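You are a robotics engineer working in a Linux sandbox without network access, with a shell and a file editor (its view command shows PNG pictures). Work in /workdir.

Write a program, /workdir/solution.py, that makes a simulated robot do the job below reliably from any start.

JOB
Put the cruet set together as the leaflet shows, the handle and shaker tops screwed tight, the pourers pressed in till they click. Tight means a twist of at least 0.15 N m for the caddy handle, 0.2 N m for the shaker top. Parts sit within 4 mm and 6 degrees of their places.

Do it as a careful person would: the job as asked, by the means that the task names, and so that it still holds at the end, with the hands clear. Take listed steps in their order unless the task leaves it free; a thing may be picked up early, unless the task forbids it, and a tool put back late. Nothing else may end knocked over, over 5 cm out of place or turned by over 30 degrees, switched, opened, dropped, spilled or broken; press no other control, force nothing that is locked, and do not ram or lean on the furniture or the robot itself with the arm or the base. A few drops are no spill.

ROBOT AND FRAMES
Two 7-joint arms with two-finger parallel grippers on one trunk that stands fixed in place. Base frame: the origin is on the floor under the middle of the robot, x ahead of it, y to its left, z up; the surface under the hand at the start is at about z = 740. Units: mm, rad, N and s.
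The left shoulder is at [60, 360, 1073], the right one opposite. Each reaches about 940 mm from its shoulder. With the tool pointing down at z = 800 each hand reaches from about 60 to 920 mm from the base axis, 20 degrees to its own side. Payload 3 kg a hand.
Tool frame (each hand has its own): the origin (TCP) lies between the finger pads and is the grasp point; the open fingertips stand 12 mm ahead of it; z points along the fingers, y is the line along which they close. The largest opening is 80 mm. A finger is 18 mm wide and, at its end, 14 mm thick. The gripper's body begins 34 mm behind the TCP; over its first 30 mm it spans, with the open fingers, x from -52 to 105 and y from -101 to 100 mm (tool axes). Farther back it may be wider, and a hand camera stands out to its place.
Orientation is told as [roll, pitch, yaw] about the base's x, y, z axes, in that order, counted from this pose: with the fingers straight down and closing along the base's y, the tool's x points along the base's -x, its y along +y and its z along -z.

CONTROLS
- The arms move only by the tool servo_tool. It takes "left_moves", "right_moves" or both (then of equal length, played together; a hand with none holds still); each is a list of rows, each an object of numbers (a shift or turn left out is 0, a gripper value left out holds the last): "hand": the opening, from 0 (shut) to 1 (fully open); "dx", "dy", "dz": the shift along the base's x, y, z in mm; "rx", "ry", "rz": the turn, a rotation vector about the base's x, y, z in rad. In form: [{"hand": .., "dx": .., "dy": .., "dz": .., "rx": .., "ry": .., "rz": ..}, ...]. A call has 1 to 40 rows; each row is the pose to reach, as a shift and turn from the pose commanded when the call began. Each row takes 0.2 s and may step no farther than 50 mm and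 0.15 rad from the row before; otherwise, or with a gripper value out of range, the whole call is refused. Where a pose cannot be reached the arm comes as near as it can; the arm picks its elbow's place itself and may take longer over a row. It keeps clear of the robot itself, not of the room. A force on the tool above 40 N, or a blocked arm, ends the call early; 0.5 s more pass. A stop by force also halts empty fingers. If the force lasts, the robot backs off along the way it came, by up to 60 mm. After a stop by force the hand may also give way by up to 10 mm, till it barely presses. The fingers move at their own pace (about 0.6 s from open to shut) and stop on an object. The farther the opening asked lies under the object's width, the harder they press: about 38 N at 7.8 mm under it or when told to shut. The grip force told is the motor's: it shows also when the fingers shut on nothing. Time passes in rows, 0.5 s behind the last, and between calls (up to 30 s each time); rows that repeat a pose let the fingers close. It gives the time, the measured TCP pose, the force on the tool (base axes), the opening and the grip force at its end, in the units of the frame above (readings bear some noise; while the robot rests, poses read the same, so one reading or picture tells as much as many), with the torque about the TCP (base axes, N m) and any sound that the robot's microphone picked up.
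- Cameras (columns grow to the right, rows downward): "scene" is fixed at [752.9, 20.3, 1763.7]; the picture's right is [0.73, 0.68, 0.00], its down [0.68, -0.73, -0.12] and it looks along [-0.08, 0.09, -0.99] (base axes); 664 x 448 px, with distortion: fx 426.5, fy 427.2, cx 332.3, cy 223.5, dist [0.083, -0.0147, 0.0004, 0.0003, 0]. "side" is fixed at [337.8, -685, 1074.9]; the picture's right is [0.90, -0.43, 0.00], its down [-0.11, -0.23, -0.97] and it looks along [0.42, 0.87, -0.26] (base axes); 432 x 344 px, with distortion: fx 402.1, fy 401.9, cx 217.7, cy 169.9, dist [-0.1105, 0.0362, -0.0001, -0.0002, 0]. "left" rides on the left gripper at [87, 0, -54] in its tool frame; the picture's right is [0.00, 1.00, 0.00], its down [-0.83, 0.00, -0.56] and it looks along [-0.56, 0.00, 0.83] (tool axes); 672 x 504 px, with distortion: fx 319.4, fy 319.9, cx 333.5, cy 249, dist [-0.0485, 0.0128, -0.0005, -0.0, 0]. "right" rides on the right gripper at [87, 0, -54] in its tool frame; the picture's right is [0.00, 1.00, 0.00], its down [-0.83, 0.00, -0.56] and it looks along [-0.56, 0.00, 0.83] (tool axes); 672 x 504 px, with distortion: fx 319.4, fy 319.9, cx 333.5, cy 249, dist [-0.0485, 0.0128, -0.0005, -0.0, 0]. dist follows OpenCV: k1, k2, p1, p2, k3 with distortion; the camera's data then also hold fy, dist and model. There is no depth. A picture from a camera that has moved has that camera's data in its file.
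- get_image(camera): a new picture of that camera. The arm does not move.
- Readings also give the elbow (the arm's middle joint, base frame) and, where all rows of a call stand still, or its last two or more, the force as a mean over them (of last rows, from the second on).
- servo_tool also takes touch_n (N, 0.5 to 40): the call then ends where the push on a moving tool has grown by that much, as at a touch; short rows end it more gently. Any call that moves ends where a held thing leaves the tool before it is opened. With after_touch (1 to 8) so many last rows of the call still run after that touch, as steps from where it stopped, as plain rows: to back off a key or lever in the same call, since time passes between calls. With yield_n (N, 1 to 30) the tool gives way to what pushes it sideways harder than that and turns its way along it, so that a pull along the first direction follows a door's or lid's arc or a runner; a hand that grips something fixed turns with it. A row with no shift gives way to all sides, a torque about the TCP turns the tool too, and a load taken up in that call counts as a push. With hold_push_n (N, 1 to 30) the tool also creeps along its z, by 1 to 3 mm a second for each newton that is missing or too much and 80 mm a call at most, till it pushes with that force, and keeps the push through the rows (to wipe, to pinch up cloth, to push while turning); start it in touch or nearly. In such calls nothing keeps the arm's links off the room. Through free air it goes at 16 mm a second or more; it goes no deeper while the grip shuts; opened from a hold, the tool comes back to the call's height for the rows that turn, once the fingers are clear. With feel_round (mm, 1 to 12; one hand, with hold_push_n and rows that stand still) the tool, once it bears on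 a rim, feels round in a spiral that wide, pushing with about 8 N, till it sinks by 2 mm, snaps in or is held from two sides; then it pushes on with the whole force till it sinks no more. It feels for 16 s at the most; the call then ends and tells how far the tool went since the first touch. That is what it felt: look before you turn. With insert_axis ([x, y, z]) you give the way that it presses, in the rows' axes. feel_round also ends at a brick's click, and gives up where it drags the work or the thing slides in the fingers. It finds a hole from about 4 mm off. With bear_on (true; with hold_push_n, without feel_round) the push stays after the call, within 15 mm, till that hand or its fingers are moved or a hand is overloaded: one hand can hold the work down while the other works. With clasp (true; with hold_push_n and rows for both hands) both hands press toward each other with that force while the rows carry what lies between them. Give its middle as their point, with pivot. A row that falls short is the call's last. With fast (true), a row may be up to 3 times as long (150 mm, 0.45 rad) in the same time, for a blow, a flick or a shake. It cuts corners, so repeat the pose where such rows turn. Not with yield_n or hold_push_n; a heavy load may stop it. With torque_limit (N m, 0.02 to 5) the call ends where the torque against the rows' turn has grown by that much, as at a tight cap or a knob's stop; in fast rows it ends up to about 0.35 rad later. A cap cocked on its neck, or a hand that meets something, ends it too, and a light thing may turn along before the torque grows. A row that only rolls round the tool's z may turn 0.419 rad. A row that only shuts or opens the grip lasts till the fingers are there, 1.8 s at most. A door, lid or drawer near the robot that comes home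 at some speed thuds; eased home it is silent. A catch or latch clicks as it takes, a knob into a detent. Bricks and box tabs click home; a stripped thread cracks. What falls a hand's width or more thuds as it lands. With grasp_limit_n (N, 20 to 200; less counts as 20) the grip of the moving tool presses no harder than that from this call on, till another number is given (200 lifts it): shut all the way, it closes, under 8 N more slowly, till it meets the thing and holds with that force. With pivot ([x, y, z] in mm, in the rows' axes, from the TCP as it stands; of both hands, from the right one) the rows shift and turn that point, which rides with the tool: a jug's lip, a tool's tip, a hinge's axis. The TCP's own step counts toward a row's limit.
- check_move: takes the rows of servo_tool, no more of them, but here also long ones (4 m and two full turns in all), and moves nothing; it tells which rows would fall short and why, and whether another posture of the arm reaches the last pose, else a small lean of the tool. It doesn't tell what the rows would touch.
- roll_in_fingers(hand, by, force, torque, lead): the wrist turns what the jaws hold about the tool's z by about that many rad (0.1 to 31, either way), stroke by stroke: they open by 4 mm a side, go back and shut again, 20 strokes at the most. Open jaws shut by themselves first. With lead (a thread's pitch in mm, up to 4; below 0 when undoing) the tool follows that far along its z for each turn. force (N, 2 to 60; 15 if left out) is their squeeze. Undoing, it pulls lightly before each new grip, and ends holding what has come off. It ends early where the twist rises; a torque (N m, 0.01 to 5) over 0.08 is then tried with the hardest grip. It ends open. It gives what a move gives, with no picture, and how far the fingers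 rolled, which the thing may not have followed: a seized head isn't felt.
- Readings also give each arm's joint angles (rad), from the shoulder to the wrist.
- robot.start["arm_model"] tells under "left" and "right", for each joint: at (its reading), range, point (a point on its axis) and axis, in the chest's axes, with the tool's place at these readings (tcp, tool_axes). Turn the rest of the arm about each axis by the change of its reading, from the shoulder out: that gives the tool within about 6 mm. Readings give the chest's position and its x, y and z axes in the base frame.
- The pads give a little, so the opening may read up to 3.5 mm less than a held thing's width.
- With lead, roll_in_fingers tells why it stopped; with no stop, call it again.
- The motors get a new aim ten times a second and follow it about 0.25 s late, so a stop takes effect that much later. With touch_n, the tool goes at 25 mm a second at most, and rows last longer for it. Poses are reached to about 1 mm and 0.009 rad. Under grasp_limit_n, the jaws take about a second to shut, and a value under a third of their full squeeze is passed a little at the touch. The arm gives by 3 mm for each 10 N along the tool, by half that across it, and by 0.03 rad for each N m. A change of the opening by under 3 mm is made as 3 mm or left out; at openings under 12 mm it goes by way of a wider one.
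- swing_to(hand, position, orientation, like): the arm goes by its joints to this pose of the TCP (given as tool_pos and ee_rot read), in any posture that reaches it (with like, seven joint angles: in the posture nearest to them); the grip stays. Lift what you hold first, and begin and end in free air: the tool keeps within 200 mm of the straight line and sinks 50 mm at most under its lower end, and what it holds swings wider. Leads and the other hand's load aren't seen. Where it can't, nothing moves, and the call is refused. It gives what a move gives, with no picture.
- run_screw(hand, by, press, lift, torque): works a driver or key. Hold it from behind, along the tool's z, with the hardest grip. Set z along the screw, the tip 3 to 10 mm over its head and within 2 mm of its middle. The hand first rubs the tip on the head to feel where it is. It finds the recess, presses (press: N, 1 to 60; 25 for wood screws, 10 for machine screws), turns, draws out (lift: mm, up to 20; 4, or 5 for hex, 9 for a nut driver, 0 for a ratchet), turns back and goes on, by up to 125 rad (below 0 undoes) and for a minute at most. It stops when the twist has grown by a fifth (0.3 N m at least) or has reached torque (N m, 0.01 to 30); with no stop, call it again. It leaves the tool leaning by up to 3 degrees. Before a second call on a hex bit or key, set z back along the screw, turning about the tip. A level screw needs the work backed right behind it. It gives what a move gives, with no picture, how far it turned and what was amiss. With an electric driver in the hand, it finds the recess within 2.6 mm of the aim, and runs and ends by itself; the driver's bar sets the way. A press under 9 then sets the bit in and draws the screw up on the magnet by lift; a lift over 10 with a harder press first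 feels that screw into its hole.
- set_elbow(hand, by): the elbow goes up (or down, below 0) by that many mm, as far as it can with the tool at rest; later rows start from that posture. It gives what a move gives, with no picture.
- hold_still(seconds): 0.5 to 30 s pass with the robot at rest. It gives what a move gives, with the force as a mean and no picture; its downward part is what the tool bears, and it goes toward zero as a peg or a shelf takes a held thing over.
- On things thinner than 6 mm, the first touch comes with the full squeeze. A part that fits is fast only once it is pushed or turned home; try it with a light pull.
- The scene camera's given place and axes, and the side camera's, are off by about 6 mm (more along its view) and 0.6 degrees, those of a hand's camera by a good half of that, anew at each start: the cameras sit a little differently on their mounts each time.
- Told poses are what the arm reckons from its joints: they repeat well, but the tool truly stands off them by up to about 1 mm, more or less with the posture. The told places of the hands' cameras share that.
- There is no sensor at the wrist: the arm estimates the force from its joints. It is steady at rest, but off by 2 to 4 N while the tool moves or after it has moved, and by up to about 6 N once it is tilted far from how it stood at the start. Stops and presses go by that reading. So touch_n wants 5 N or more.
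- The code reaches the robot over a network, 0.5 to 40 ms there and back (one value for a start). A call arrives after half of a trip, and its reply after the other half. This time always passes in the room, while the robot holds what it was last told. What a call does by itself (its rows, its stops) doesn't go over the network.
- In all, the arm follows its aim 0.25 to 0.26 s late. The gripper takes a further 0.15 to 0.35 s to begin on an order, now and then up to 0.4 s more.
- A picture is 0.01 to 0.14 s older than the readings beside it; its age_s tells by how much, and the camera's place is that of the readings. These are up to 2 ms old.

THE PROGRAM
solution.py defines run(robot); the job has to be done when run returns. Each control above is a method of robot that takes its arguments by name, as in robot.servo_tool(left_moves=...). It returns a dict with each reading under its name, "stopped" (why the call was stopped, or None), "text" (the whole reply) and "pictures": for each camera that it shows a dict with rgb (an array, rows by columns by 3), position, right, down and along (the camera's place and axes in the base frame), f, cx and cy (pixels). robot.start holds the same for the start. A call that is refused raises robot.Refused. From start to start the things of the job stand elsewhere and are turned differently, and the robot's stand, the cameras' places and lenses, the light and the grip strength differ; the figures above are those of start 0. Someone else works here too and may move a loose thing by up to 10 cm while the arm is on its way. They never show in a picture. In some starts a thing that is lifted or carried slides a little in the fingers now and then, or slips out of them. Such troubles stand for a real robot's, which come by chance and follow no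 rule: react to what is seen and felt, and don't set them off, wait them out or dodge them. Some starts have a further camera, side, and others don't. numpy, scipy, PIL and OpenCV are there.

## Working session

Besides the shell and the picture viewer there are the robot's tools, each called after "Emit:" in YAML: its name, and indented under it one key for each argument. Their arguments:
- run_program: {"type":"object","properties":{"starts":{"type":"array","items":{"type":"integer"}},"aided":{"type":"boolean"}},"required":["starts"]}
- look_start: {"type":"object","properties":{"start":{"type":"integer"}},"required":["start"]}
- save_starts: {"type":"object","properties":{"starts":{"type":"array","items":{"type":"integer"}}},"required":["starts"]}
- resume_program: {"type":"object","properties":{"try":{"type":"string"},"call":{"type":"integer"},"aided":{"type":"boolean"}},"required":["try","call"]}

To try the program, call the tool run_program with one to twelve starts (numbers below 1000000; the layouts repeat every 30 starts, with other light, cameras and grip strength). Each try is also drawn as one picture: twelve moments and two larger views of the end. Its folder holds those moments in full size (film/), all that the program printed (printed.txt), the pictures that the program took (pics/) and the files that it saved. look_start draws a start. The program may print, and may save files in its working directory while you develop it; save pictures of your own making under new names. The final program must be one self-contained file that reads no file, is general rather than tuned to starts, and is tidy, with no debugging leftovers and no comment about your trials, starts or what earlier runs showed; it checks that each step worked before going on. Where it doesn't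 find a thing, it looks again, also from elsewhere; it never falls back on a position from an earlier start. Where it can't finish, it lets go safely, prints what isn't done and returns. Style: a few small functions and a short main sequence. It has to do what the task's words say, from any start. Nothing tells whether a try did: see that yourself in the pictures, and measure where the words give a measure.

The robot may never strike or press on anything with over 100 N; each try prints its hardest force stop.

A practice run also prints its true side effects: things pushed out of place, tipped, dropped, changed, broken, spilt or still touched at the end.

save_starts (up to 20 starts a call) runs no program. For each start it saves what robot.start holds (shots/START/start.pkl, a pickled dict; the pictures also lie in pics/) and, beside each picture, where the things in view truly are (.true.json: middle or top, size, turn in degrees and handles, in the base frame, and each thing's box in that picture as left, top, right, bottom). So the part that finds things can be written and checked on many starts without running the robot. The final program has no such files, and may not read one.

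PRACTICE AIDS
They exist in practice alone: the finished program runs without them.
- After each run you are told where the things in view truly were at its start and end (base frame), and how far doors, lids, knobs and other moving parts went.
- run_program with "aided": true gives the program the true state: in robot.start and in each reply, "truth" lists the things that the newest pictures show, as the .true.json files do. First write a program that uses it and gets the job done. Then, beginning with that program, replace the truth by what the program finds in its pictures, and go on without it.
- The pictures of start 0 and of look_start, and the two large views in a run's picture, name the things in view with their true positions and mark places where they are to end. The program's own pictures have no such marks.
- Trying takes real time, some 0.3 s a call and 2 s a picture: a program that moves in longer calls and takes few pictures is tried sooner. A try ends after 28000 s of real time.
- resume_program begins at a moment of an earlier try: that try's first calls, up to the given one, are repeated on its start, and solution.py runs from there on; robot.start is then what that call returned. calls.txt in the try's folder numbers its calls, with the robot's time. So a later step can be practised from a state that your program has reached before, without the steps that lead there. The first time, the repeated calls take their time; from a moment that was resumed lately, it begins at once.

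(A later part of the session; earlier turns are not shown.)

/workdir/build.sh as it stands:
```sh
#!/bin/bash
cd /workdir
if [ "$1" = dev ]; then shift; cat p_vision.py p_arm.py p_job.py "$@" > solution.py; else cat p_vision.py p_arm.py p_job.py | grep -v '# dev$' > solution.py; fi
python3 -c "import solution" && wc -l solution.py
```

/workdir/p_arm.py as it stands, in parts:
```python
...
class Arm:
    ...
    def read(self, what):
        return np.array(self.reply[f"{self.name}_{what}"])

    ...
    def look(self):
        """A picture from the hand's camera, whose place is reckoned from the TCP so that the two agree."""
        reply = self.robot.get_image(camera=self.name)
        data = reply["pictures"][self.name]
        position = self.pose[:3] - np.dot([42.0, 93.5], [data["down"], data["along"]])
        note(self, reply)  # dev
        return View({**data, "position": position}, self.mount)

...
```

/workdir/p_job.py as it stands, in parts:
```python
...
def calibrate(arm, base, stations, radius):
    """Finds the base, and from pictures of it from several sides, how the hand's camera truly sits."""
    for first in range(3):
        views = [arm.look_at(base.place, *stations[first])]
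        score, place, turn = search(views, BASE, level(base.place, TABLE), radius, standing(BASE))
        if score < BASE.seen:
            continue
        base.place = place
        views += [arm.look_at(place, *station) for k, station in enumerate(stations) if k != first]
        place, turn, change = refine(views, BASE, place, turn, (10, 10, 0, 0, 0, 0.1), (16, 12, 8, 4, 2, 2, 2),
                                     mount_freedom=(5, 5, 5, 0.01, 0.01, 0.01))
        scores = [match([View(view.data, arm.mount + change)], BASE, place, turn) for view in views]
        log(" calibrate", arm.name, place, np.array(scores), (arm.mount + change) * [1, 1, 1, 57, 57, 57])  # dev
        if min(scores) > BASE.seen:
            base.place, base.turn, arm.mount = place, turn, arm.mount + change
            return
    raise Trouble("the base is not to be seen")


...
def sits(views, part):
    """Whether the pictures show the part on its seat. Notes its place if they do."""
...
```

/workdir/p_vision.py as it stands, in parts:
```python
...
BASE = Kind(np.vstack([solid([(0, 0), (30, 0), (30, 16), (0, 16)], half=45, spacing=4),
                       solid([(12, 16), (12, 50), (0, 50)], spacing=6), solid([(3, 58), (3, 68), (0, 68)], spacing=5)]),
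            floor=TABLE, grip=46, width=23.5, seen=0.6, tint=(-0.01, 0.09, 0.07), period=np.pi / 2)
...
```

```bash
cd /workdir; cp p_job.py old/p_job_v8.py; python3 - <<'E'
s=open('p_job.py').read()
old='''        if score < BASE.seen:
            continue
        base.place = place
        views +='''
new='''        if score < (BASE.seen if arm.mount.any() else 0.4):
            continue
        views +='''
assert old in s
s=s.replace(old,new)
old='''    """Finds the base, and from pictures of it from several sides, how the hand's camera truly sits."""'''
new='''    """Finds the base, and from pictures of it from several sides, how the hand's camera truly sits.

    Until the camera has been calibrated once, a rough likeness will do for the first look.
    """'''
assert old in s
s=s.replace(old,new)
open('p_job.py','w').write(s)
E
cat hooks.py; echo ------; cat stop_early.py; echo -----; cat t28.py | head -60
```

```text
# dev hooks
import pickle
_NAMES = {BASE: 'caddy base', PLATE: 'gallery plate', HANDLE: 'caddy handle', JAR: 'shaker jar', TOP: 'shaker top', OIL: 'oil bottle', VINEGAR: 'vinegar bottle', POURER: 'pourer'}
_H = {BASE: 68, PLATE: 8, HANDLE: 118, JAR: 90, TOP: 18, OIL: 122, VINEGAR: 122, POURER: 56}
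_LOG, _truth, _parts = [], [], []
def note(self, r):
    global _truth
    _truth = r.get('truth') or []
    _LOG.append(dict(arm=self.name, mount=self.mount.copy(), truth=_truth, time=self.reply['time'], pose=self.pose,
                     load=self.load and self.load.name,
                     parts=[(p.name, None if p.place is None else p.place.copy(), p.turn.as_rotvec(), p.seated, p.fast) for p in _parts]))
    pickle.dump(_LOG, open('log.pkl', 'wb'))
    log('   pic', len(_LOG), self.name, self.reply['time'])
def _err(part):
    c = [t for t in _truth if t['name'] == _NAMES[part.kind]]
    if not c or part.place is None: return 'no truth'
    mid = part.place + part.axis * _H[part.kind] / 2
    t = min(c, key=lambda t: np.linalg.norm(np.array(t['centre']) - mid))
    return f"err {mid - t['centre']} true {t['centre']} yaw {t.get('yaw')} tilt {t.get('tilt')}"
def _wrap(f, show):
    def g(*a, **k):
        try: return f(*a, **k)
        finally:
            for p in show(*a) if _truth else (): log('     T', p.name, _err(p))
    return g
measure = _wrap(measure, lambda views, part, *a: [part])
inspect = _wrap(inspect, lambda arm, part, parts: [part.host, part])
locate = _wrap(locate, lambda arm, wanted, *a: wanted)
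_list = list_parts
def list_parts():
    _parts[:] = _list()
    return _parts
------

_stroke = stroke
def stroke(arm, part, *a):
    if part.wound > 4: raise SystemExit
    return _stroke(arm, part, *a)
-----
import numpy as np
# end truth of run 033, copied from its reply: (x, y, z, yaw)
# order: base, plate, oil, vinegar, jar1, jar2, handle, pourer(vinegar), pourer(oil), top1, top2
E={
423:[(388,0,774,45),(388,1,794,-44),(388,56,817,146),(388,-54,817,31),(443,3,801,16),(332,0,801,-158),(388,0,857,84),(388,-54,892,38),(388,56,892,15),(443,3,844,-164),(332,0,844,23)],
425:[(399,3,774,135),(398,4,794,-46),(398,59,817,151),(397,-52,817,35),(453,4,801,49),(343,5,801,-139),(399,3,857,110),(397,-52,892,51),(398,59,892,75),(453,4,844,-132),(343,5,844,51)],
427:[(496,-2,774,29),(496,-2,794,-61),(511,51,817,38),(480,-56,817,-42),(549,-17,801,16),(443,14,801,-167),(496,-2,857,93),(480,-56,892,119),(511,51,892,142),(549,-17,844,-163),(443,14,844,10)],
429:[(443,-4,774,118),(444,-5,794,-62),(460,48,817,120),(427,-57,817,-40),(496,-21,801,1),(391,13,801,-169),(443,-4,857,97),(427,-57,892,117),(460,48,892,139),(496,-21,844,-178),(391,13,844,11)],
430:[(438,-2,774,-54),(438,-3,794,-53),(446,52,817,143),(430,-58,817,-29),(493,-10,801,39),(383,5,801,-163),(438,-2,857,114),(430,-58,892,134),(446,52,892,157),(493,-10,844,-141),(383,5,844,26)],
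432:[(490,-5,774,-70),(491,-5,794,-70),(515,45,817,136),(468,-54,817,-59),(541,-27,801,15),(441,19,801,-156),(490,-5,857,69),(468,-54,892,101),(515,45,892,78),(541,-27,844,-165),(441,19,844,25)],
438:[(407,-3,774,-54),(407,-3,794,-54),(415,52,817,138),(398,-57,817,-34),(461,-10,801,38),(352,6,801,-156),(407,-3,857,81),(398,-57,892,113),(415,52,892,101),(461,-10,844,-142),(352,6,844,26)],
439:[(490,1,774,28),(490,0,794,-62),(505,54,817,142),(474,-52,817,-41),(543,-14,801,0),(436,17,801,-147),(490,1,857,92),(474,-52,892,106),(505,54,892,82),(543,-14,844,-179),(436,17,844,33)],
444:[(484,0,774,129),(484,0,794,-52),(491,54,817,123),(477,-54,817,21),(539,-6,801,34),(430,7,801,-158),(484,0,857,88),(477,-54,892,124),(491,54,892,100),(539,-6,844,-146),(430,7,844,33)],
447:[(535,-3,774,123),(535,-4,794,-57),(545,50,817,34),(523,-59,817,126),(589,-15,801,41),(480,8,801,-145),(535,-3,857,114),(523,-59,892,114),(545,50,892,32),(589,-15,844,-151),(480,8,844,41)],
448:[(382,2,774,-47),(382,2,794,-47),(383,57,817,146),(379,-53,817,31),(436,1,801,46),(325,3,801,-132),(382,2,857,85),(379,-53,892,116),(383,57,892,93),(436,1,844,-134),(325,3,844,51)],
449:[(397,-1,774,56),(398,-2,794,-33),(387,53,817,155),(409,-56,817,35),(452,10,801,1),(343,-13,801,-150),(397,-1,857,91),(409,-56,892,47),(387,53,892,24),(452,10,844,-179),(343,-13,844,30)],
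}
wrap=lambda a,p:(a+p/2)%p-p/2
for s,v in E.items():
    v=np.array(v,float);b,p=v[0],v[1]
    a=np.radians(p[3]);R=np.array([[np.cos(a),-np.sin(a),0],[np.sin(a),np.cos(a),0],[0,0,1]])
    want=[(0,0,0),(0,0,20),(-39,39,43),(39,-39,43),(39,39,27),(-39,-39,27),(0,0,83),(39,-39,118),(-39,39,118),(39,39,70),(-39,-39,70)]
    err=np.linalg.norm(v[:,:3]-(b[:3]+np.array(want)@R.T),axis=1)
    print(s,'worst offset %.1f mm'%err.max(),'plate-base %+d deg'%wrap(p[3]-b[3],90),
          'top-jar minus 180:',wrap(v[9,3]-v[4,3]-180,360),wrap(v[10,3]-v[5,3]-180,360))
```

```bash
cd /workdir; cat > stop_base.py <<'E'


def fit(*a):
    raise SystemExit
E
./build.sh dev hooks.py stop_base.py
```

```text
1082 solution.py
```

Emit:
run_program:
  starts: [430,460,461,462,463,464,465,466,467,468,469,470]
  aided: true

```text
start 430: the program ran to its end; ended at 143 s after 84 calls; force stops 0; side effects: none; picture: runs/039_start430/film.png
truly, at the start (base frame, mm): caddy base middle [645.0, 55.0, 774.0], turned -82.0 degrees; gallery plate middle [644.0, 362.0, 759.0], turned -81.0 degrees; oil bottle middle [753.0, -135.0, 806.0], turned 97.0 degrees; vinegar bottle middle [765.0, -235.0, 806.0], turned 97.0 degrees; shaker jar middle [679.0, -144.0, 790.0], turned 97.0 degrees; shaker jar middle [691.0, -244.0, 790.0], turned 97.0 degrees; caddy handle middle [767.0, 273.0, 804.0], turned 99.0 degrees; pourer middle [744.0, 423.0, 775.0], turned 99.0 degrees; pourer middle [756.0, 349.0, 775.0], turned 99.0 degrees; shaker top middle [608.0, -153.0, 754.0], turned 97.0 degrees; shaker top middle [620.0, -252.0, 754.0], turned 97.0 degrees; grey bottle tray middle [687.0, -194.0, 747.0], turned -83.0 degrees; tea towel middle [840.0, -449.0, 763.0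], its own corners [[973.0, -362.0, 762.0], [956.0, -446.0, 741.0], [743.0, -486.0, 741.0], [863.0, -422.0, 785.0]], 24% lying open; grey caddy tray middle [673.0, 341.0, 750.0], turned -81.0 degrees
truly, at the end (base frame, mm): caddy base middle [429.0, 0.0, 774.0], turned -40.0 degrees; gallery plate middle [644.0, 362.0, 759.0], turned -81.0 degrees; oil bottle middle [753.0, -135.0, 806.0], turned 97.0 degrees; vinegar bottle middle [765.0, -235.0, 806.0], turned 97.0 degrees; shaker jar middle [679.0, -144.0, 790.0], turned 97.0 degrees; shaker jar middle [691.0, -244.0, 790.0], turned 97.0 degrees; caddy handle middle [767.0, 273.0, 804.0], turned 99.0 degrees; pourer middle [744.0, 423.0, 775.0], turned 99.0 degrees; pourer middle [756.0, 349.0, 775.0], turned 99.0 degrees; shaker top middle [608.0, -153.0, 754.0], turned 97.0 degrees; shaker top middle [620.0, -252.0, 754.0], turned 97.0 degrees; grey bottle tray middle [687.0, -194.0, 747.0], turned -83.0 degrees; grey caddy tray middle [673.0, 341.0, 750.0], turned -81.0 degrees

start 460: the program ran to its end; ended at 143 s after 85 calls; force stops 0; side effects: none; picture: runs/039_start460/film.png
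truly, at the start (base frame, mm): caddy base middle [645.0, 55.0, 774.0], turned -82.0 degrees; gallery plate middle [644.0, 362.0, 759.0], turned -81.0 degrees; oil bottle middle [753.0, -135.0, 806.0], turned 97.0 degrees; vinegar bottle middle [765.0, -235.0, 806.0], turned 97.0 degrees; shaker jar middle [679.0, -144.0, 790.0], turned 97.0 degrees; shaker jar middle [691.0, -244.0, 790.0], turned 97.0 degrees; caddy handle middle [767.0, 273.0, 804.0], turned 99.0 degrees; pourer middle [744.0, 423.0, 775.0], turned 99.0 degrees; pourer middle [756.0, 349.0, 775.0], turned 99.0 degrees; shaker top middle [608.0, -153.0, 754.0], turned 97.0 degrees; shaker top middle [620.0, -252.0, 754.0], turned 97.0 degrees; grey bottle tray middle [687.0, -194.0, 747.0], turned -83.0 degrees; grey caddy tray middle [673.0, 341.0, 750.0], turned -81.0 degrees
truly, at the end (base frame, mm): caddy base middle [426.0, 0.0, 774.0], turned -40.0 degrees; gallery plate middle [644.0, 362.0, 759.0], turned -81.0 degrees; oil bottle middle [753.0, -135.0, 806.0], turned 97.0 degrees; vinegar bottle middle [765.0, -235.0, 806.0], turned 97.0 degrees; shaker jar middle [679.0, -144.0, 790.0], turned 97.0 degrees; shaker jar middle [691.0, -244.0, 790.0], turned 97.0 degrees; caddy handle middle [767.0, 273.0, 804.0], turned 99.0 degrees; pourer middle [744.0, 423.0, 775.0], turned 99.0 degrees; pourer middle [756.0, 349.0, 775.0], turned 99.0 degrees; shaker top middle [608.0, -153.0, 754.0], turned 97.0 degrees; shaker top middle [620.0, -252.0, 754.0], turned 97.0 degrees; grey bottle tray middle [687.0, -194.0, 747.0], turned -83.0 degrees; grey caddy tray middle [673.0, 341.0, 750.0], turned -81.0 degrees

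start 461: the program ran to its end; ended at 143 s after 85 calls; force stops 0; side effects: none; picture: runs/039_start461/film.png
truly, at the start (base frame, mm): caddy base middle [718.0, 99.0, 774.0], turned 171.0 degrees; gallery plate middle [746.0, 433.0, 759.0], turned -86.0 degrees; oil bottle middle [852.0, -74.0, 806.0], turned 98.0 degrees; vinegar bottle middle [867.0, -172.0, 806.0], turned 98.0 degrees; shaker jar middle [778.0, -84.0, 790.0], turned 98.0 degrees; shaker jar middle [792.0, -183.0, 790.0], turned 98.0 degrees; caddy handle middle [860.0, 333.0, 804.0], turned 94.0 degrees; pourer middle [851.0, 484.0, 775.0], turned 94.0 degrees; pourer middle [856.0, 410.0, 775.0], turned 94.0 degrees; shaker top middle [708.0, -95.0, 754.0], turned 98.0 degrees; shaker top middle [722.0, -194.0, 754.0], turned 98.0 degrees; grey bottle tray middle [787.0, -134.0, 747.0], turned -82.0 degrees; grey caddy tray middle [773.0, 409.0, 750.0], turned -86.0 degrees
truly, at the end (base frame, mm): caddy base middle [528.0, 1.0, 774.0], turned 132.0 degrees; gallery plate middle [746.0, 433.0, 759.0], turned -86.0 degrees; oil bottle middle [852.0, -74.0, 806.0], turned 98.0 degrees; vinegar bottle middle [867.0, -172.0, 806.0], turned 98.0 degrees; shaker jar middle [778.0, -84.0, 790.0], turned 98.0 degrees; shaker jar middle [792.0, -183.0, 790.0], turned 98.0 degrees; caddy handle middle [860.0, 333.0, 804.0], turned 94.0 degrees; pourer middle [851.0, 484.0, 775.0], turned 94.0 degrees; pourer middle [856.0, 410.0, 775.0], turned 94.0 degrees; shaker top middle [708.0, -95.0, 754.0], turned 98.0 degrees; shaker top middle [722.0, -194.0, 754.0], turned 98.0 degrees; grey bottle tray middle [787.0, -134.0, 747.0], turned -82.0 degrees

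start 462: the program ran to its end; ended at 145 s after 87 calls; force stops 0; side effects: none; picture: runs/039_start462/film.png
truly, at the start (base frame, mm): caddy base middle [720.0, 114.0, 774.0], turned -54.0 degrees; gallery plate middle [710.0, 390.0, 759.0], turned -90.0 degrees; oil bottle middle [813.0, -80.0, 806.0], turned 90.0 degrees; vinegar bottle middle [813.0, -180.0, 806.0], turned 90.0 degrees; shaker jar middle [738.0, -81.0, 790.0], turned 90.0 degrees; shaker jar middle [738.0, -181.0, 790.0], turned 90.0 degrees; caddy handle middle [817.0, 283.0, 804.0], turned 90.0 degrees; pourer middle [818.0, 435.0, 775.0], turned 90.0 degrees; pourer middle [818.0, 360.0, 775.0], turned 90.0 degrees; shaker top middle [667.0, -81.0, 754.0], turned 90.0 degrees; shaker top middle [667.0, -181.0, 754.0], turned 90.0 degrees; grey bottle tray middle [740.0, -131.0, 747.0], turned -90.0 degrees; grey caddy tray middle [735.0, 365.0, 750.0], turned -90.0 degrees; tea towel middle [890.0, -399.0, 763.0], its own corners [[1023.0, -312.0, 762.0], [1006.0, -396.0, 741.0], [793.0, -436.0, 741.0], [913.0, -372.0, 785.0]], 24% lying open
truly, at the end (base frame, mm): caddy base middle [487.0, 0.0, 774.0], turned -45.0 degrees; gallery plate middle [710.0, 390.0, 759.0], turned -90.0 degrees; oil bottle middle [813.0, -80.0, 806.0], turned 90.0 degrees; vinegar bottle middle [813.0, -180.0, 806.0], turned 90.0 degrees; shaker jar middle [738.0, -81.0, 790.0], turned 90.0 degrees; shaker jar middle [738.0, -181.0, 790.0], turned 90.0 degrees; caddy handle middle [817.0, 283.0, 804.0], turned 90.0 degrees; pourer middle [818.0, 435.0, 775.0], turned 90.0 degrees; pourer middle [818.0, 360.0, 775.0], turned 90.0 degrees; shaker top middle [667.0, -81.0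, 754.0], turned 90.0 degrees; shaker top middle [667.0, -181.0, 754.0], turned 90.0 degrees; grey bottle tray middle [740.0, -131.0, 747.0], turned -90.0 degrees

start 463: the program ran to its end; ended at 201 s after 125 calls; force stops 0; side effects: none; picture: runs/039_start463/film.png
truly, at the start (base frame, mm): caddy base middle [575.0, 9.0, 774.0], turned 33.0 degrees; gallery plate middle [600.0, 293.0, 759.0], turned -83.0 degrees; oil bottle middle [726.0, -181.0, 806.0], turned 90.0 degrees; vinegar bottle middle [725.0, -281.0, 806.0], turned 90.0 degrees; shaker jar middle [651.0, -181.0, 790.0], turned 90.0 degrees; shaker jar middle [650.0, -281.0, 790.0], turned 90.0 degrees; caddy handle middle [718.0, 199.0, 804.0], turned 97.0 degrees; pourer middle [702.0, 350.0, 775.0], turned 97.0 degrees; pourer middle [710.0, 275.0, 775.0], turned 97.0 degrees; shaker top middle [580.0, -180.0, 754.0], turned 90.0 degrees; shaker top middle [579.0, -280.0, 754.0], turned 90.0 degrees; grey caddy tray middle [627.0, 271.0, 750.0], turned -83.0 degrees; grey bottle tray middle [653.0, -231.0, 747.0], turned -90.0 degrees; tea towel middle [790.0, -499.0, 763.0], its own corners [[923.0, -412.0, 762.0], [906.0, -496.0, 741.0], [693.0, -536.0, 741.0], [814.0, -472.0, 785.0]], 24% lying open
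truly, at the end (base frame, mm): caddy base middle [400.0, 0.0, 774.0], turned 52.0 degrees; gallery plate middle [600.0, 293.0, 759.0], turned -83.0 degrees; oil bottle middle [726.0, -181.0, 806.0], turned 90.0 degrees; vinegar bottle middle [725.0, -281.0, 806.0], turned 90.0 degrees; shaker jar middle [651.0, -181.0, 790.0], turned 90.0 degrees; shaker jar middle [650.0, -281.0, 790.0], turned 90.0 degrees; caddy handle middle [718.0, 199.0, 804.0], turned 97.0 degrees; pourer middle [702.0, 350.0, 775.0], turned 97.0 degrees; pourer middle [710.0, 275.0, 775.0], turned 97.0 degrees; shaker top middle [580.0, -180.0, 754.0], turned 90.0 degrees; shaker top middle [579.0, -280.0, 754.0], turned 90.0 degrees; grey bottle tray middle [653.0, -231.0, 747.0], turned -90.0 degrees; grey caddy tray middle [627.0, 271.0, 750.0], turned -83.0 degrees
Trouble: the base slipped in the fingers

start 464: the program ran to its end; ended at 151 s after 86 calls; force stops 0; side effects: none; picture: runs/039_start464/film.png
truly, at the start (base frame, mm): caddy base middle [789.0, -29.0, 774.0], turned 171.0 degrees; gallery plate middle [708.0, 261.0, 759.0], turned -84.0 degrees; oil bottle middle [808.0, -212.0, 806.0], turned 97.0 degrees; vinegar bottle middle [821.0, -311.0, 806.0], turned 97.0 degrees; shaker jar middle [734.0, -221.0, 790.0], turned 97.0 degrees; shaker jar middle [746.0, -320.0, 790.0], turned 97.0 degrees; caddy handle middle [825.0, 166.0, 804.0], turned 96.0 degrees; pourer middle [810.0, 317.0, 775.0], turned 96.0 degrees; pourer middle [818.0, 243.0, 775.0], turned 96.0 degrees; shaker top middle [663.0, -230.0, 754.0], turned 97.0 degrees; shaker top middle [676.0, -329.0, 754.0], turned 97.0 degrees; grey caddy tray middle [735.0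, 239.0, 750.0], turned -84.0 degrees; grey bottle tray middle [742.0, -270.0, 747.0], turned -83.0 degrees
truly, at the end (base frame, mm): caddy base middle [483.0, 0.0, 774.0], turned 135.0 degrees; gallery plate middle [708.0, 261.0, 759.0], turned -84.0 degrees; oil bottle middle [808.0, -212.0, 806.0], turned 97.0 degrees; vinegar bottle middle [821.0, -311.0, 806.0], turned 97.0 degrees; shaker jar middle [734.0, -221.0, 790.0], turned 97.0 degrees; shaker jar middle [746.0, -320.0, 790.0], turned 97.0 degrees; caddy handle middle [825.0, 166.0, 804.0], turned 96.0 degrees; pourer middle [810.0, 317.0, 775.0], turned 96.0 degrees; pourer middle [818.0, 243.0, 775.0], turned 96.0 degrees; shaker top middle [663.0, -230.0, 754.0], turned 97.0 degrees; shaker top middle [676.0, -329.0, 754.0], turned 97.0 degrees; grey caddy tray middle [735.0, 239.0, 750.0], turned -84.0 degrees; grey bottle tray middle [742.0, -270.0, 747.0], turned -83.0 degrees

start 465: the program ran to its end; ended at 134 s after 80 calls; force stops 0; side effects: none; picture: runs/039_start465/film.png
truly, at the start (base frame, mm): caddy base middle [662.0, -17.0, 774.0], turned 98.0 degrees; gallery plate middle [710.0, 265.0, 759.0], turned -86.0 degrees; oil bottle middle [826.0, -209.0, 806.0], turned 91.0 degrees; vinegar bottle middle [828.0, -309.0, 806.0], turned 91.0 degrees; shaker jar middle [751.0, -211.0, 790.0], turned 91.0 degrees; shaker jar middle [753.0, -311.0, 790.0], turned 91.0 degrees; caddy handle middle [824.0, 165.0, 804.0], turned 94.0 degrees; pourer middle [815.0, 317.0, 775.0], turned 94.0 degrees; pourer middle [820.0, 242.0, 775.0], turned 94.0 degrees; shaker top middle [680.0, -212.0, 754.0], turned 91.0 degrees; shaker top middle [682.0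, -312.0, 754.0], turned 91.0 degrees; grey bottle tray middle [754.0, -261.0, 747.0], turned -89.0 degrees
truly, at the end (base frame, mm): caddy base middle [500.0, 2.0, 774.0], turned 134.0 degrees; gallery plate middle [710.0, 265.0, 759.0], turned -86.0 degrees; oil bottle middle [826.0, -209.0, 806.0], turned 91.0 degrees; vinegar bottle middle [828.0, -309.0, 806.0], turned 91.0 degrees; shaker jar middle [751.0, -211.0, 790.0], turned 91.0 degrees; shaker jar middle [753.0, -311.0, 790.0], turned 91.0 degrees; caddy handle middle [824.0, 165.0, 804.0], turned 94.0 degrees; pourer middle [815.0, 317.0, 775.0], turned 94.0 degrees; pourer middle [820.0, 242.0, 775.0], turned 94.0 degrees; shaker top middle [680.0, -212.0, 754.0], turned 91.0 degrees; shaker top middle [682.0, -312.0, 754.0], turned 91.0 degrees; grey caddy tray middle [736.0, 242.0, 750.0], turned -86.0 degrees; grey bottle tray middle [754.0, -261.0, 747.0], turned -89.0 degrees

start 466: the program ran to its end; ended at 136 s after 81 calls; force stops 0; side effects: none; picture: runs/039_start466/film.png
truly, at the start (base frame, mm): caddy base middle [664.0, 19.0, 774.0], turned -165.0 degrees; gallery plate middle [703.0, 298.0, 759.0], turned -81.0 degrees; oil bottle middle [819.0, -157.0, 806.0], turned 93.0 degrees; vinegar bottle middle [825.0, -257.0, 806.0], turned 93.0 degrees; shaker jar middle [744.0, -161.0, 790.0], turned 93.0 degrees; shaker jar middle [750.0, -261.0, 790.0], turned 93.0 degrees; caddy handle middle [826.0, 210.0, 804.0], turned 99.0 degrees; pourer middle [802.0, 360.0, 775.0], turned 99.0 degrees; pourer middle [815.0, 286.0, 775.0], turned 99.0 degrees; shaker top middle [673.0, -165.0, 754.0], turned 93.0 degrees; shaker top middle [679.0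, -265.0, 754.0], turned 93.0 degrees; grey caddy tray middle [732.0, 278.0, 750.0], turned -81.0 degrees; grey bottle tray middle [749.0, -211.0, 747.0], turned -87.0 degrees
truly, at the end (base frame, mm): caddy base middle [494.0, 0.0, 774.0], turned -135.0 degrees; gallery plate middle [703.0, 298.0, 759.0], turned -81.0 degrees; oil bottle middle [819.0, -157.0, 806.0], turned 93.0 degrees; vinegar bottle middle [825.0, -257.0, 806.0], turned 93.0 degrees; shaker jar middle [744.0, -161.0, 790.0], turned 93.0 degrees; shaker jar middle [750.0, -261.0, 790.0], turned 93.0 degrees; caddy handle middle [826.0, 210.0, 804.0], turned 99.0 degrees; pourer middle [802.0, 360.0, 775.0], turned 99.0 degrees; pourer middle [815.0, 286.0, 775.0], turned 99.0 degrees; shaker top middle [673.0, -165.0, 754.0], turned 93.0 degrees; shaker top middle [679.0, -265.0, 754.0], turned 93.0 degrees; grey bottle tray middle [749.0, -211.0, 747.0], turned -87.0 degrees; grey caddy tray middle [732.0, 278.0, 750.0], turned -81.0 degrees

start 467: the program ran to its end; ended at 140 s after 83 calls; force stops 0; side effects: none; picture: runs/039_start467/film.png
truly, at the start (base frame, mm): caddy base middle [628.0, 55.0, 774.0], turned 5.0 degrees; gallery plate middle [660.0, 340.0, 759.0], turned -90.0 degrees; oil bottle middle [759.0, -136.0, 806.0], turned 88.0 degrees; vinegar bottle middle [755.0, -236.0, 806.0], turned 88.0 degrees; shaker jar middle [684.0, -133.0, 790.0], turned 88.0 degrees; shaker jar middle [680.0, -233.0, 790.0], turned 88.0 degrees; caddy handle middle [767.0, 233.0, 804.0], turned 90.0 degrees; pourer middle [768.0, 385.0, 775.0], turned 90.0 degrees; pourer middle [768.0, 310.0, 775.0], turned 90.0 degrees; shaker top middle [613.0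, -130.0, 754.0], turned 88.0 degrees; shaker top middle [609.0, -230.0, 754.0], turned 88.0 degrees; grey caddy tray middle [685.0, 315.0, 750.0], turned -90.0 degrees; grey bottle tray middle [684.0, -183.0, 747.0], turned -92.0 degrees; cruet leaflet middle [926.0, -3.0, 873.0], turned -91.0 degrees
truly, at the end (base frame, mm): caddy base middle [428.0, -1.0, 774.0], turned 49.0 degrees; gallery plate middle [660.0, 340.0, 759.0], turned -90.0 degrees; oil bottle middle [759.0, -136.0, 806.0], turned 88.0 degrees; vinegar bottle middle [755.0, -236.0, 806.0], turned 88.0 degrees; shaker jar middle [684.0, -133.0, 790.0], turned 88.0 degrees; shaker jar middle [680.0, -233.0, 790.0], turned 88.0 degrees; caddy handle middle [767.0, 233.0, 804.0], turned 90.0 degrees; pourer middle [768.0, 385.0, 775.0], turned 90.0 degrees; pourer middle [768.0, 310.0, 775.0], turned 90.0 degrees; shaker top middle [613.0, -130.0, 754.0], turned 88.0 degrees; shaker top middle [609.0, -230.0, 754.0], turned 88.0 degrees; grey bottle tray middle [684.0, -183.0, 747.0], turned -92.0 degrees; grey caddy tray middle [685.0, 315.0, 750.0], turned -90.0 degrees

start 468: the program ran to its end; ended at 166 s after 98 calls; force stops 0; side effects: none; picture: runs/039_start468/film.png
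truly, at the start (base frame, mm): caddy base middle [611.0, 157.0, 774.0], turned -65.0 degrees; gallery plate middle [609.0, 439.0, 759.0], turned -102.0 degrees; oil bottle middle [720.0, -59.0, 806.0], turned 92.0 degrees; vinegar bottle middle [723.0, -159.0, 806.0], turned 92.0 degrees; shaker jar middle [645.0, -62.0, 790.0], turned 92.0 degrees; shaker jar middle [648.0, -162.0, 790.0], turned 92.0 degrees; caddy handle middle [692.0, 313.0, 804.0], turned 78.0 degrees; pourer middle [724.0, 461.0, 775.0], turned 78.0 degrees; pourer middle [709.0, 388.0, 775.0], turned 78.0 degrees; shaker top middle [574.0, -65.0, 754.0], turned 92.0 degrees; shaker top middle [577.0, -165.0, 754.0], turned 92.0 degrees; grey bottle tray middle [648.0, -112.0, 747.0], turned -88.0 degrees; grey caddy tray middle [629.0, 410.0, 750.0], turned -102.0 degrees; tea towel middle [790.0, -399.0, 763.0], its own corners [[923.0, -312.0, 762.0], [906.0, -396.0, 741.0], [693.0, -436.0, 741.0], [813.0, -372.0, 785.0]], 24% lying open
truly, at the end (base frame, mm): caddy base middle [382.0, 56.0, 774.0], turned -42.0 degrees; gallery plate middle [609.0, 439.0, 759.0], turned -102.0 degrees; oil bottle middle [720.0, -59.0, 806.0], turned 92.0 degrees; vinegar bottle middle [723.0, -159.0, 806.0], turned 92.0 degrees; shaker jar middle [645.0, -62.0, 790.0], turned 92.0 degrees; shaker jar middle [648.0, -162.0, 790.0], turned 92.0 degrees; caddy handle middle [692.0, 313.0, 804.0], turned 78.0 degrees; pourer middle [724.0, 461.0, 775.0], turned 78.0 degrees; pourer middle [709.0, 388.0, 775.0], turned 78.0 degrees; shaker top middle [574.0, -65.0, 754.0], turned 92.0 degrees; shaker top middle [577.0, -165.0, 754.0], turned 92.0 degrees; grey bottle tray middle [648.0, -112.0, 747.0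], turned -88.0 degrees; grey caddy tray middle [629.0, 410.0, 750.0], turned -102.0 degrees

start 469: the program ran to its end; ended at 148 s after 89 calls; force stops 0; side effects: none; picture: runs/039_start469/film.png
truly, at the start (base frame, mm): caddy base middle [734.0, 44.0, 774.0], turned 76.0 degrees; gallery plate middle [707.0, 343.0, 759.0], turned -97.0 degrees; oil bottle middle [812.0, -182.0, 806.0], turned 96.0 degrees; vinegar bottle middle [823.0, -281.0, 806.0], turned 96.0 degrees; shaker jar middle [738.0, -190.0, 790.0], turned 96.0 degrees; shaker jar middle [749.0, -289.0, 790.0], turned 96.0 degrees; caddy handle middle [801.0, 224.0, 804.0], turned 83.0 degrees; pourer middle [820.0, 375.0, 775.0], turned 83.0 degrees; pourer middle [811.0, 301.0, 775.0], turned 83.0 degrees; shaker top middle [667.0, -198.0, 754.0], turned 96.0 degrees; shaker top middle [678.0, -297.0, 754.0], turned 96.0 degrees; grey bottle tray middle [745.0, -240.0, 747.0], turned -84.0 degrees; grey caddy tray middle [729.0, 315.0, 750.0], turned -97.0 degrees
truly, at the end (base frame, mm): caddy base middle [487.0, 0.0, 774.0], turned 45.0 degrees; gallery plate middle [707.0, 343.0, 759.0], turned -97.0 degrees; oil bottle middle [812.0, -182.0, 806.0], turned 96.0 degrees; vinegar bottle middle [823.0, -281.0, 806.0], turned 96.0 degrees; shaker jar middle [738.0, -190.0, 790.0], turned 96.0 degrees; shaker jar middle [749.0, -289.0, 790.0], turned 96.0 degrees; caddy handle middle [801.0, 224.0, 804.0], turned 83.0 degrees; pourer middle [820.0, 375.0, 775.0], turned 83.0 degrees; pourer middle [811.0, 301.0, 775.0], turned 83.0 degrees; shaker top middle [667.0, -198.0, 754.0], turned 96.0 degrees; shaker top middle [678.0, -297.0, 754.0],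 turned 96.0 degrees; grey bottle tray middle [745.0, -240.0, 747.0], turned -84.0 degrees; grey caddy tray middle [729.0, 315.0, 750.0], turned -97.0 degrees

start 470: the program ran to its end; ended at 143 s after 84 calls; force stops 0; side effects: none; picture: runs/039_start470/film.png
truly, at the start (base frame, mm): caddy base middle [669.0, 89.0, 774.0], turned 167.0 degrees; gallery plate middle [703.0, 374.0, 759.0], turned -85.0 degrees; oil bottle middle [808.0, -105.0, 806.0], turned 90.0 degrees; vinegar bottle middle [808.0, -205.0, 806.0], turned 90.0 degrees; shaker jar middle [733.0, -105.0, 790.0], turned 90.0 degrees; shaker jar middle [733.0, -205.0, 790.0], turned 90.0 degrees; caddy handle middle [819.0, 277.0, 804.0], turned 95.0 degrees; pourer middle [807.0, 428.0, 775.0], turned 95.0 degrees; pourer middle [813.0, 353.0, 775.0], turned 95.0 degrees; shaker top middle [662.0, -105.0, 754.0], turned 90.0 degrees; shaker top middle [662.0, -205.0, 754.0], turned 90.0 degrees; grey caddy tray middle [730.0, 351.0, 750.0], turned -85.0 degrees; grey bottle tray middle [735.0, -155.0, 747.0], turned -90.0 degrees
truly, at the end (base frame, mm): caddy base middle [482.0, 0.0, 774.0], turned 136.0 degrees; gallery plate middle [703.0, 374.0, 759.0], turned -85.0 degrees; oil bottle middle [808.0, -105.0, 806.0], turned 90.0 degrees; vinegar bottle middle [808.0, -205.0, 806.0], turned 90.0 degrees; shaker jar middle [733.0, -105.0, 790.0], turned 90.0 degrees; shaker jar middle [733.0, -205.0, 790.0], turned 90.0 degrees; caddy handle middle [819.0, 277.0, 804.0], turned 95.0 degrees; pourer middle [807.0, 428.0, 775.0], turned 95.0 degrees; pourer middle [813.0, 353.0, 775.0], turned 95.0 degrees; shaker top middle [662.0, -105.0, 754.0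], turned 90.0 degrees; shaker top middle [662.0, -205.0, 754.0], turned 90.0 degrees; grey bottle tray middle [735.0, -155.0, 747.0], turned -90.0 degrees; grey caddy tray middle [730.0, 351.0, 750.0], turned -85.0 degrees
```

```bash
cd /workdir; for s in 430 460 461 462 463 464 465 466 467 468 469 470; do echo "== $s"; grep -E "calibrate|TROUBLE|stop " runs/039_start$s/log.txt | cut -c1-200; done; echo; tail -40 runs/039_start468/log.txt | cut -c1-200
```

```text
== 430
 calibrate right [645.71  55.64 740.  ] [0.86 0.89 0.87] [-1.83  2.05  7.43 -0.16 -0.06 -0.15]
 calibrate left [645.07  55.14 740.  ] [0.85 0.83 0.86] [-0.98 -1.66 -3.52  0.04 -0.23  0.08]
   stop 100.8 [429.3   -0.   786.3   -0.01   0.01   0.72] [ 2.  -1.6 -2.5] stopped in row 5 (left hand): the force on the tool changed by as much as was asked; the commanded pose now lies on the row's
 calibrate left [429.39   0.25 740.  ] [0.91 0.88 0.87 0.88] [-1.45 -0.49 -4.61 -0.17 -0.33  0.09]
 calibrate right [429.78  -0.05 740.  ] [0.93 0.91 0.91 0.91] [-3.03  1.67  7.01 -0.19 -0.04 -0.14]
== 460
 calibrate right [644.77  54.49 740.  ] [0.85 0.86 0.85] [-0.96 -1.82 -4.48  0.23  0.01 -0.16]
 calibrate left [645.72  53.24 740.  ] [0.87 0.86 0.88] [-5.07  3.4  -0.63 -0.15 -0.18  0.08]
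   stop 99.9 [427.9    0.2  786.1    0.     0.01   0.72] [ 0.1  0.2 -2.1] stopped in row 4 (left hand): the force on the tool changed by as much as was asked; the commanded pose now lies on the row's 
 calibrate left [426.88  -0.44 740.  ] [0.92 0.9  0.88 0.91] [-4.07  2.23 -1.01 -0.03 -0.18  0.15]
 calibrate right [426.33   0.17 740.  ] [0.88 0.86 0.89 0.9 ] [-0.86 -1.62 -5.11  0.16  0.04 -0.18]
== 461
 calibrate right [718.66  99.57 740.  ] [0.82 0.86 0.84] [-1.44 -1.06 -4.54  0.24  0.08  0.1 ]
 calibrate left [718.33  98.94 740.  ] [0.86 0.83 0.86] [-1.81 -0.88  6.12 -0.1  -0.2   0.2 ]
   stop 101.7 [528.4    0.7  785.9    0.    -0.    -0.66] [ 0.6 -1.  -1. ] stopped in row 5 (left hand): the force on the tool changed by as much as was asked; the commanded pose now lies on the row's
 calibrate left [528.08   0.81 740.  ] [0.9  0.89 0.91 0.9 ] [ 0.2  -1.26  5.86 -0.02 -0.08  0.28]
 calibrate right [527.89   0.94 740.  ] [0.88 0.87 0.89 0.85] [-1.31 -1.59 -5.92  0.3   0.12  0.19]
== 462
 calibrate right [719.88 113.89 740.  ] [0.86 0.88 0.87] [-1.96 -2.16 -1.2   0.49  0.24  0.11]
 calibrate left [720.19 114.12 740.  ] [0.86 0.86 0.87] [ 2.99  3.48 -1.9  -0.6   0.29  0.24]
   stop 104.2 [488.    -0.   786.1    0.     0.01   0.17] [ 0.6 -0.7 -2.7] stopped in row 5 (left hand): the force on the tool changed by as much as was asked; the commanded pose now lies on the row's
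 calibrate left [487.02   0.03 740.  ] [0.89 0.91 0.88 0.9 ] [ 3.01  2.69 -2.47 -0.49  0.31  0.22]
 calibrate right [486.8  -0.2 740. ] [0.9  0.88 0.92 0.9 ] [-1.32 -2.02 -2.55  0.4   0.31  0.17]
== 463
 calibrate right [575.04   9.73 740.  ] [0.86 0.87 0.86] [ 0.96  2.39 -3.16 -0.12  0.17 -0.08]
 calibrate left [574.4   9.4 740. ] [0.86 0.86 0.85] [-0.08 -0.76 -3.66  0.15 -0.18 -0.05]
   stop 78.2 [503.2    9.3  814.6    0.    -0.     0.17] [0.7 1.4 0.2] stopped in row 3 (left hand): the held thing left the tool; the commanded pose is now the measured one []
TROUBLE the base slipped in the fingers
   stop 103.0 [409.9  280.6  814.6    0.     0.     0.16] [ 1.2  1.2 -2.4] stopped in row 16 (left hand): the force on the tool changed by as much as was asked; the commanded pose now lies on the row'
   stop 159.3 [399.8   -0.3  785.7    0.     0.     0.15] [-0.7 -0.7 -2.9] stopped in row 5 (left hand): the force on the tool changed by as much as was asked; the commanded pose now lies on the row's
 calibrate left [400.38  -0.25 740.  ] [0.89 0.88 0.88 0.89] [-0.86  0.6  -4.39 -0.07 -0.31 -0.19]
 calibrate right [400.29   0.44 740.  ] [0.91 0.89 0.91 0.88] [ 0.51  2.56 -3.45 -0.13  0.03 -0.18]
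== 464
 calibrate right [790.2  -28.85 740.  ] [0.87 0.9  0.86] [-0.58  0.08 -4.76 -0.19 -0.35 -0.05]
 calibrate left [789.07 -28.97 740.  ] [0.88 0.88 0.88] [-1.62 -1.9   8.06  0.18  0.01 -0.15]
   stop 106.3 [484.5   -0.4  786.     0.01  -0.17  -0.62] [ 0.4 -0.7  1. ] stopped in row 5 (right hand): the force on the tool changed by as much as was asked; the commanded pose now lies on the row'
 calibrate right [483.7   0.8 740. ] [0.89 0.9  0.92 0.89] [ 0.67 -1.32 -5.37 -0.03 -0.27  0.09]
 calibrate left [483.16   0.48 740.  ] [0.91 0.92 0.91 0.92] [-1.11 -0.43  7.25 -0.09  0.09 -0.04]
== 465
 calibrate right [661.94 -17.31 740.  ] [0.86 0.9  0.89] [-1.6   0.45  1.64 -0.08 -0.06  0.48]
 calibrate left [661.69 -17.34 740.  ] [0.86 0.84 0.89] [ 3.34  1.74 -0.32  0.22 -0.29  0.07]
   stop 92.3 [499.5    1.2  785.8    0.     0.     0.63] [-0.5  1.1 -2.9] stopped in row 5 (right hand): the force on the tool changed by as much as was asked; the commanded pose now lies on the row's
 calibrate right [499.44   0.98 740.  ] [0.91 0.91 0.92 0.9 ] [-0.9   0.91  1.68 -0.18 -0.07  0.48]
 calibrate left [499.39   1.63 740.  ] [0.9  0.88 0.88 0.9 ] [ 3.63  1.39 -0.21  0.24 -0.29  0.  ]
== 466
 calibrate right [664.33  18.1  740.  ] [0.87 0.9  0.88] [ 1.37 -2.55 -4.33 -0.12 -0.41  0.09]
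 calibrate left [663.72  19.17 740.  ] [0.86 0.86 0.87] [-1.14 -0.09  5.54  0.55 -0.04 -0.25]
   stop 94.0 [493.5    0.1  786.7   -0.     0.     0.53] [-2.3  0.7 -1.7] stopped in row 4 (left hand): the force on the tool changed by as much as was asked; the commanded pose now lies on the row's 
 calibrate left [494.1    0.59 740.  ] [0.89 0.89 0.92 0.91] [-1.89  1.26  5.5   0.39 -0.08 -0.37]
 calibrate right [494.31  -0.2  740.  ] [0.92 0.91 0.91 0.9 ] [ 0.47 -1.73 -4.87 -0.25 -0.38  0.07]
== 467
 calibrate right [628.39  54.28 740.  ] [0.84 0.87 0.85] [ 2.52  0.91  1.65 -0.27  0.4   0.03]
 calibrate left [628.4   53.74 740.  ] [0.89 0.86 0.9 ] [ 0.54 -1.78 -2.49 -0.02  0.1  -0.08]
   stop 97.3 [428.7   -0.9  785.5    0.     0.01   0.77] [ 0.1  1.2 -1.8] stopped in row 5 (left hand): the force on the tool changed by as much as was asked; the commanded pose now lies on the row's 
 calibrate left [428.46  -1.26 740.  ] [0.92 0.92 0.91 0.91] [ 0.3  -1.91 -3.04 -0.    0.08 -0.16]
 calibrate right [428.32  -1.   740.  ] [0.89 0.88 0.9  0.87] [ 0.7   2.45  0.76 -0.56  0.27 -0.06]
== 468
 calibrate right [612.24 157.13 740.  ] [0.84 0.87 0.84] [ 2.22 -0.74 -1.8   0.06  0.48  0.02]
 calibrate left [611.65 157.87 740.  ] [0.87 0.86 0.88] [ 1.41 -1.06  2.23 -0.11  0.06  0.04]
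   stop 104.6 [394.8    0.   786.2   -0.    -0.     0.48] [ 0.2  1.3 -2.3] stopped in row 5 (left hand): the force on the tool changed by as much as was asked; the commanded pose now lies on the row's
 calibrate left [393.5   -0.18 740.  ] [ 0.9  -0.04 -0.03 -0.03] [ 1.05 -1.35  1.34 -0.07  0.15  0.09]
 calibrate left [382.43  56.6  740.  ] [0.64 0.91 0.89 0.91] [ 1.32 -0.74  2.33 -0.18 -0.05  0.18]
 calibrate right [382.99  56.15 740.  ] [0.89 0.88 0.89 0.87] [ 1.58 -1.57 -2.22  0.17  0.41 -0.01]
== 469
 calibrate right [735.01  43.44 740.  ] [0.83 0.85 0.83] [-0.79 -1.15 -3.55  0.09 -0.39  0.46]
 calibrate left [734.29  44.06 740.  ] [0.87 0.87 0.89] [-1.02 -1.49 -0.93  0.34  0.41 -0.08]
   stop 107.0 [487.9   -0.1  785.8    0.01  -0.01  -0.55] [-1.6 -1.1 -1.5] stopped in row 5 (left hand): the force on the tool changed by as much as was asked; the commanded pose now lies on the row's
 calibrate left [487.66  -0.1  740.  ] [0.91 0.89 0.91 0.91] [-0.54 -1.37 -0.87  0.33  0.42 -0.08]
 calibrate right [487.62  -0.43 740.  ] [0.88 0.84 0.87 0.82] [-0.03 -1.6  -4.67  0.06 -0.44  0.52]
== 470
 calibrate right [669.11  89.6  740.  ] [0.86 0.88 0.88] [ 0.98  3.74  0.91  0.12 -0.   -0.3 ]
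 calibrate left [668.7   87.69 740.  ] [0.85 0.85 0.86] [1.2  1.7  2.92 0.11 0.04 0.06]
   stop 101.5 [482.2   -0.   786.7   -0.     0.    -0.55] [ 1.2  0.8 -2.7] stopped in row 5 (left hand): the force on the tool changed by as much as was asked; the commanded pose now lies on the row's
 calibrate left [481.87  -0.29 740.  ] [0.92 0.91 0.88 0.91] [ 1.46  1.12  2.93  0.19 -0.02  0.07]
 calibrate right [482.21   0.05 740.  ] [0.9  0.91 0.92 0.9 ] [ 0.65  4.45  0.42 -0.    0.05 -0.25]

   pic 15 left 56.7
   pic 16 left 59.0
   search [(0.86, 611.0, 158.0, 740.0), (0.0, 612.0, 158.0, 740.0)]
 sighted base 6 0.86 [611.25 157.51 740.  ] [0. 0. 1.]
     T base err [0.25 0.51 0.  ] true [611.0, 157.0, 774.0] yaw -65.0 tilt 0
   pic 17 left 62.5
   measure base 0.89 [611.29 157.23 740.  ] [ 0.04 -0.28  0.  ] [0.   0.   0.01]
     T base err [0.29 0.23 0.  ] true [611.0, 157.0, 774.0] yaw -65.0 tilt 0
   pic 18 left 67.7
   measure base 0.87 [611.35 157.48 740.  ] [0.05 0.25 0.  ] [ 0.  0. -0.]
     T base err [0.35 0.48 0.  ] true [611.0, 157.0, 774.0] yaw -65.0 tilt 0
   pic 19 left 71.1
   measure base 0.71 [611.41 157.36 740.  ] [ 0.06 -0.12  0.  ] [0.   0.   0.03]
     T base err [0.41 0.36 0.  ] true [611.0, 157.0, 774.0] yaw -65.0 tilt 0
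 grasp base 72.5 [611.5 157.5 785.8   0.   -0.    0. ] 23.6 44.2
 carry base 72.5 [814 814 814 814 814 814 814 814 814 814 814 814 814 814 814 814] [394.56   0.04   0.     0.    -0.     0.48]
   pic 20 left 99.4
   measure base 0.68 [394.25  -0.3  768.49] [-0.01 -0.59  0.19] [-0.01  0.26  0.07]
     T base err [ 0.38 -0.39  0.49] true [394.0, 0.0, 802.0] yaw -38.0 tilt 0
   slid [-0.01 -0.59  0.19]
   stop 104.6 [394.8    0.   786.2   -0.    -0.     0.48] [ 0.2  1.3 -2.3] stopped in row 5 (left hand): the force on the tool changed by as much as was asked; the commanded pose now lies on the row's
 set_down base 104.6 True [ 0.26 -0.77  0.59]
   pic 21 left 111.3
   search [(0.9, 394.0, 0.0, 740.0), (0.9, 394.0, 0.0, 740.0), (0.9, 394.0, 0.0, 740.0), (0.9, 394.0, 0.0, 740.0)]
   pic 22 left 113.5
   pic 23 left 118.0
   pic 24 left 125.5
 calibrate left [393.5   -0.18 740.  ] [ 0.9  -0.04 -0.03 -0.03] [ 1.05 -1.35  1.34 -0.07  0.15  0.09]
   pic 25 left 130.3
   search [(0.64, 382.0, 57.0, 740.0), (0.64, 382.0, 57.0, 740.0), (0.64, 382.0, 57.0, 740.0), (0.28, 382.0, 57.0, 740.0)]
   pic 26 left 132.8
   pic 27 left 136.6
   pic 28 left 144.1
 calibrate left [382.43  56.6  740.  ] [0.64 0.91 0.89 0.91] [ 1.32 -0.74  2.33 -0.18 -0.05  0.18]
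   pic 29 right 151.3
   search [(0.89, 383.0, 56.0, 740.0), (0.89, 383.0, 56.0, 740.0), (0.89, 383.0, 56.0, 740.0), (0.61, 383.0, 56.0, 740.0)]
   pic 30 right 153.6
   pic 31 right 158.0
   pic 32 right 165.5
 calibrate right [382.99  56.15 740.  ] [0.89 0.88 0.89 0.87] [ 1.58 -1.57 -2.22  0.17  0.41 -0.01]
```

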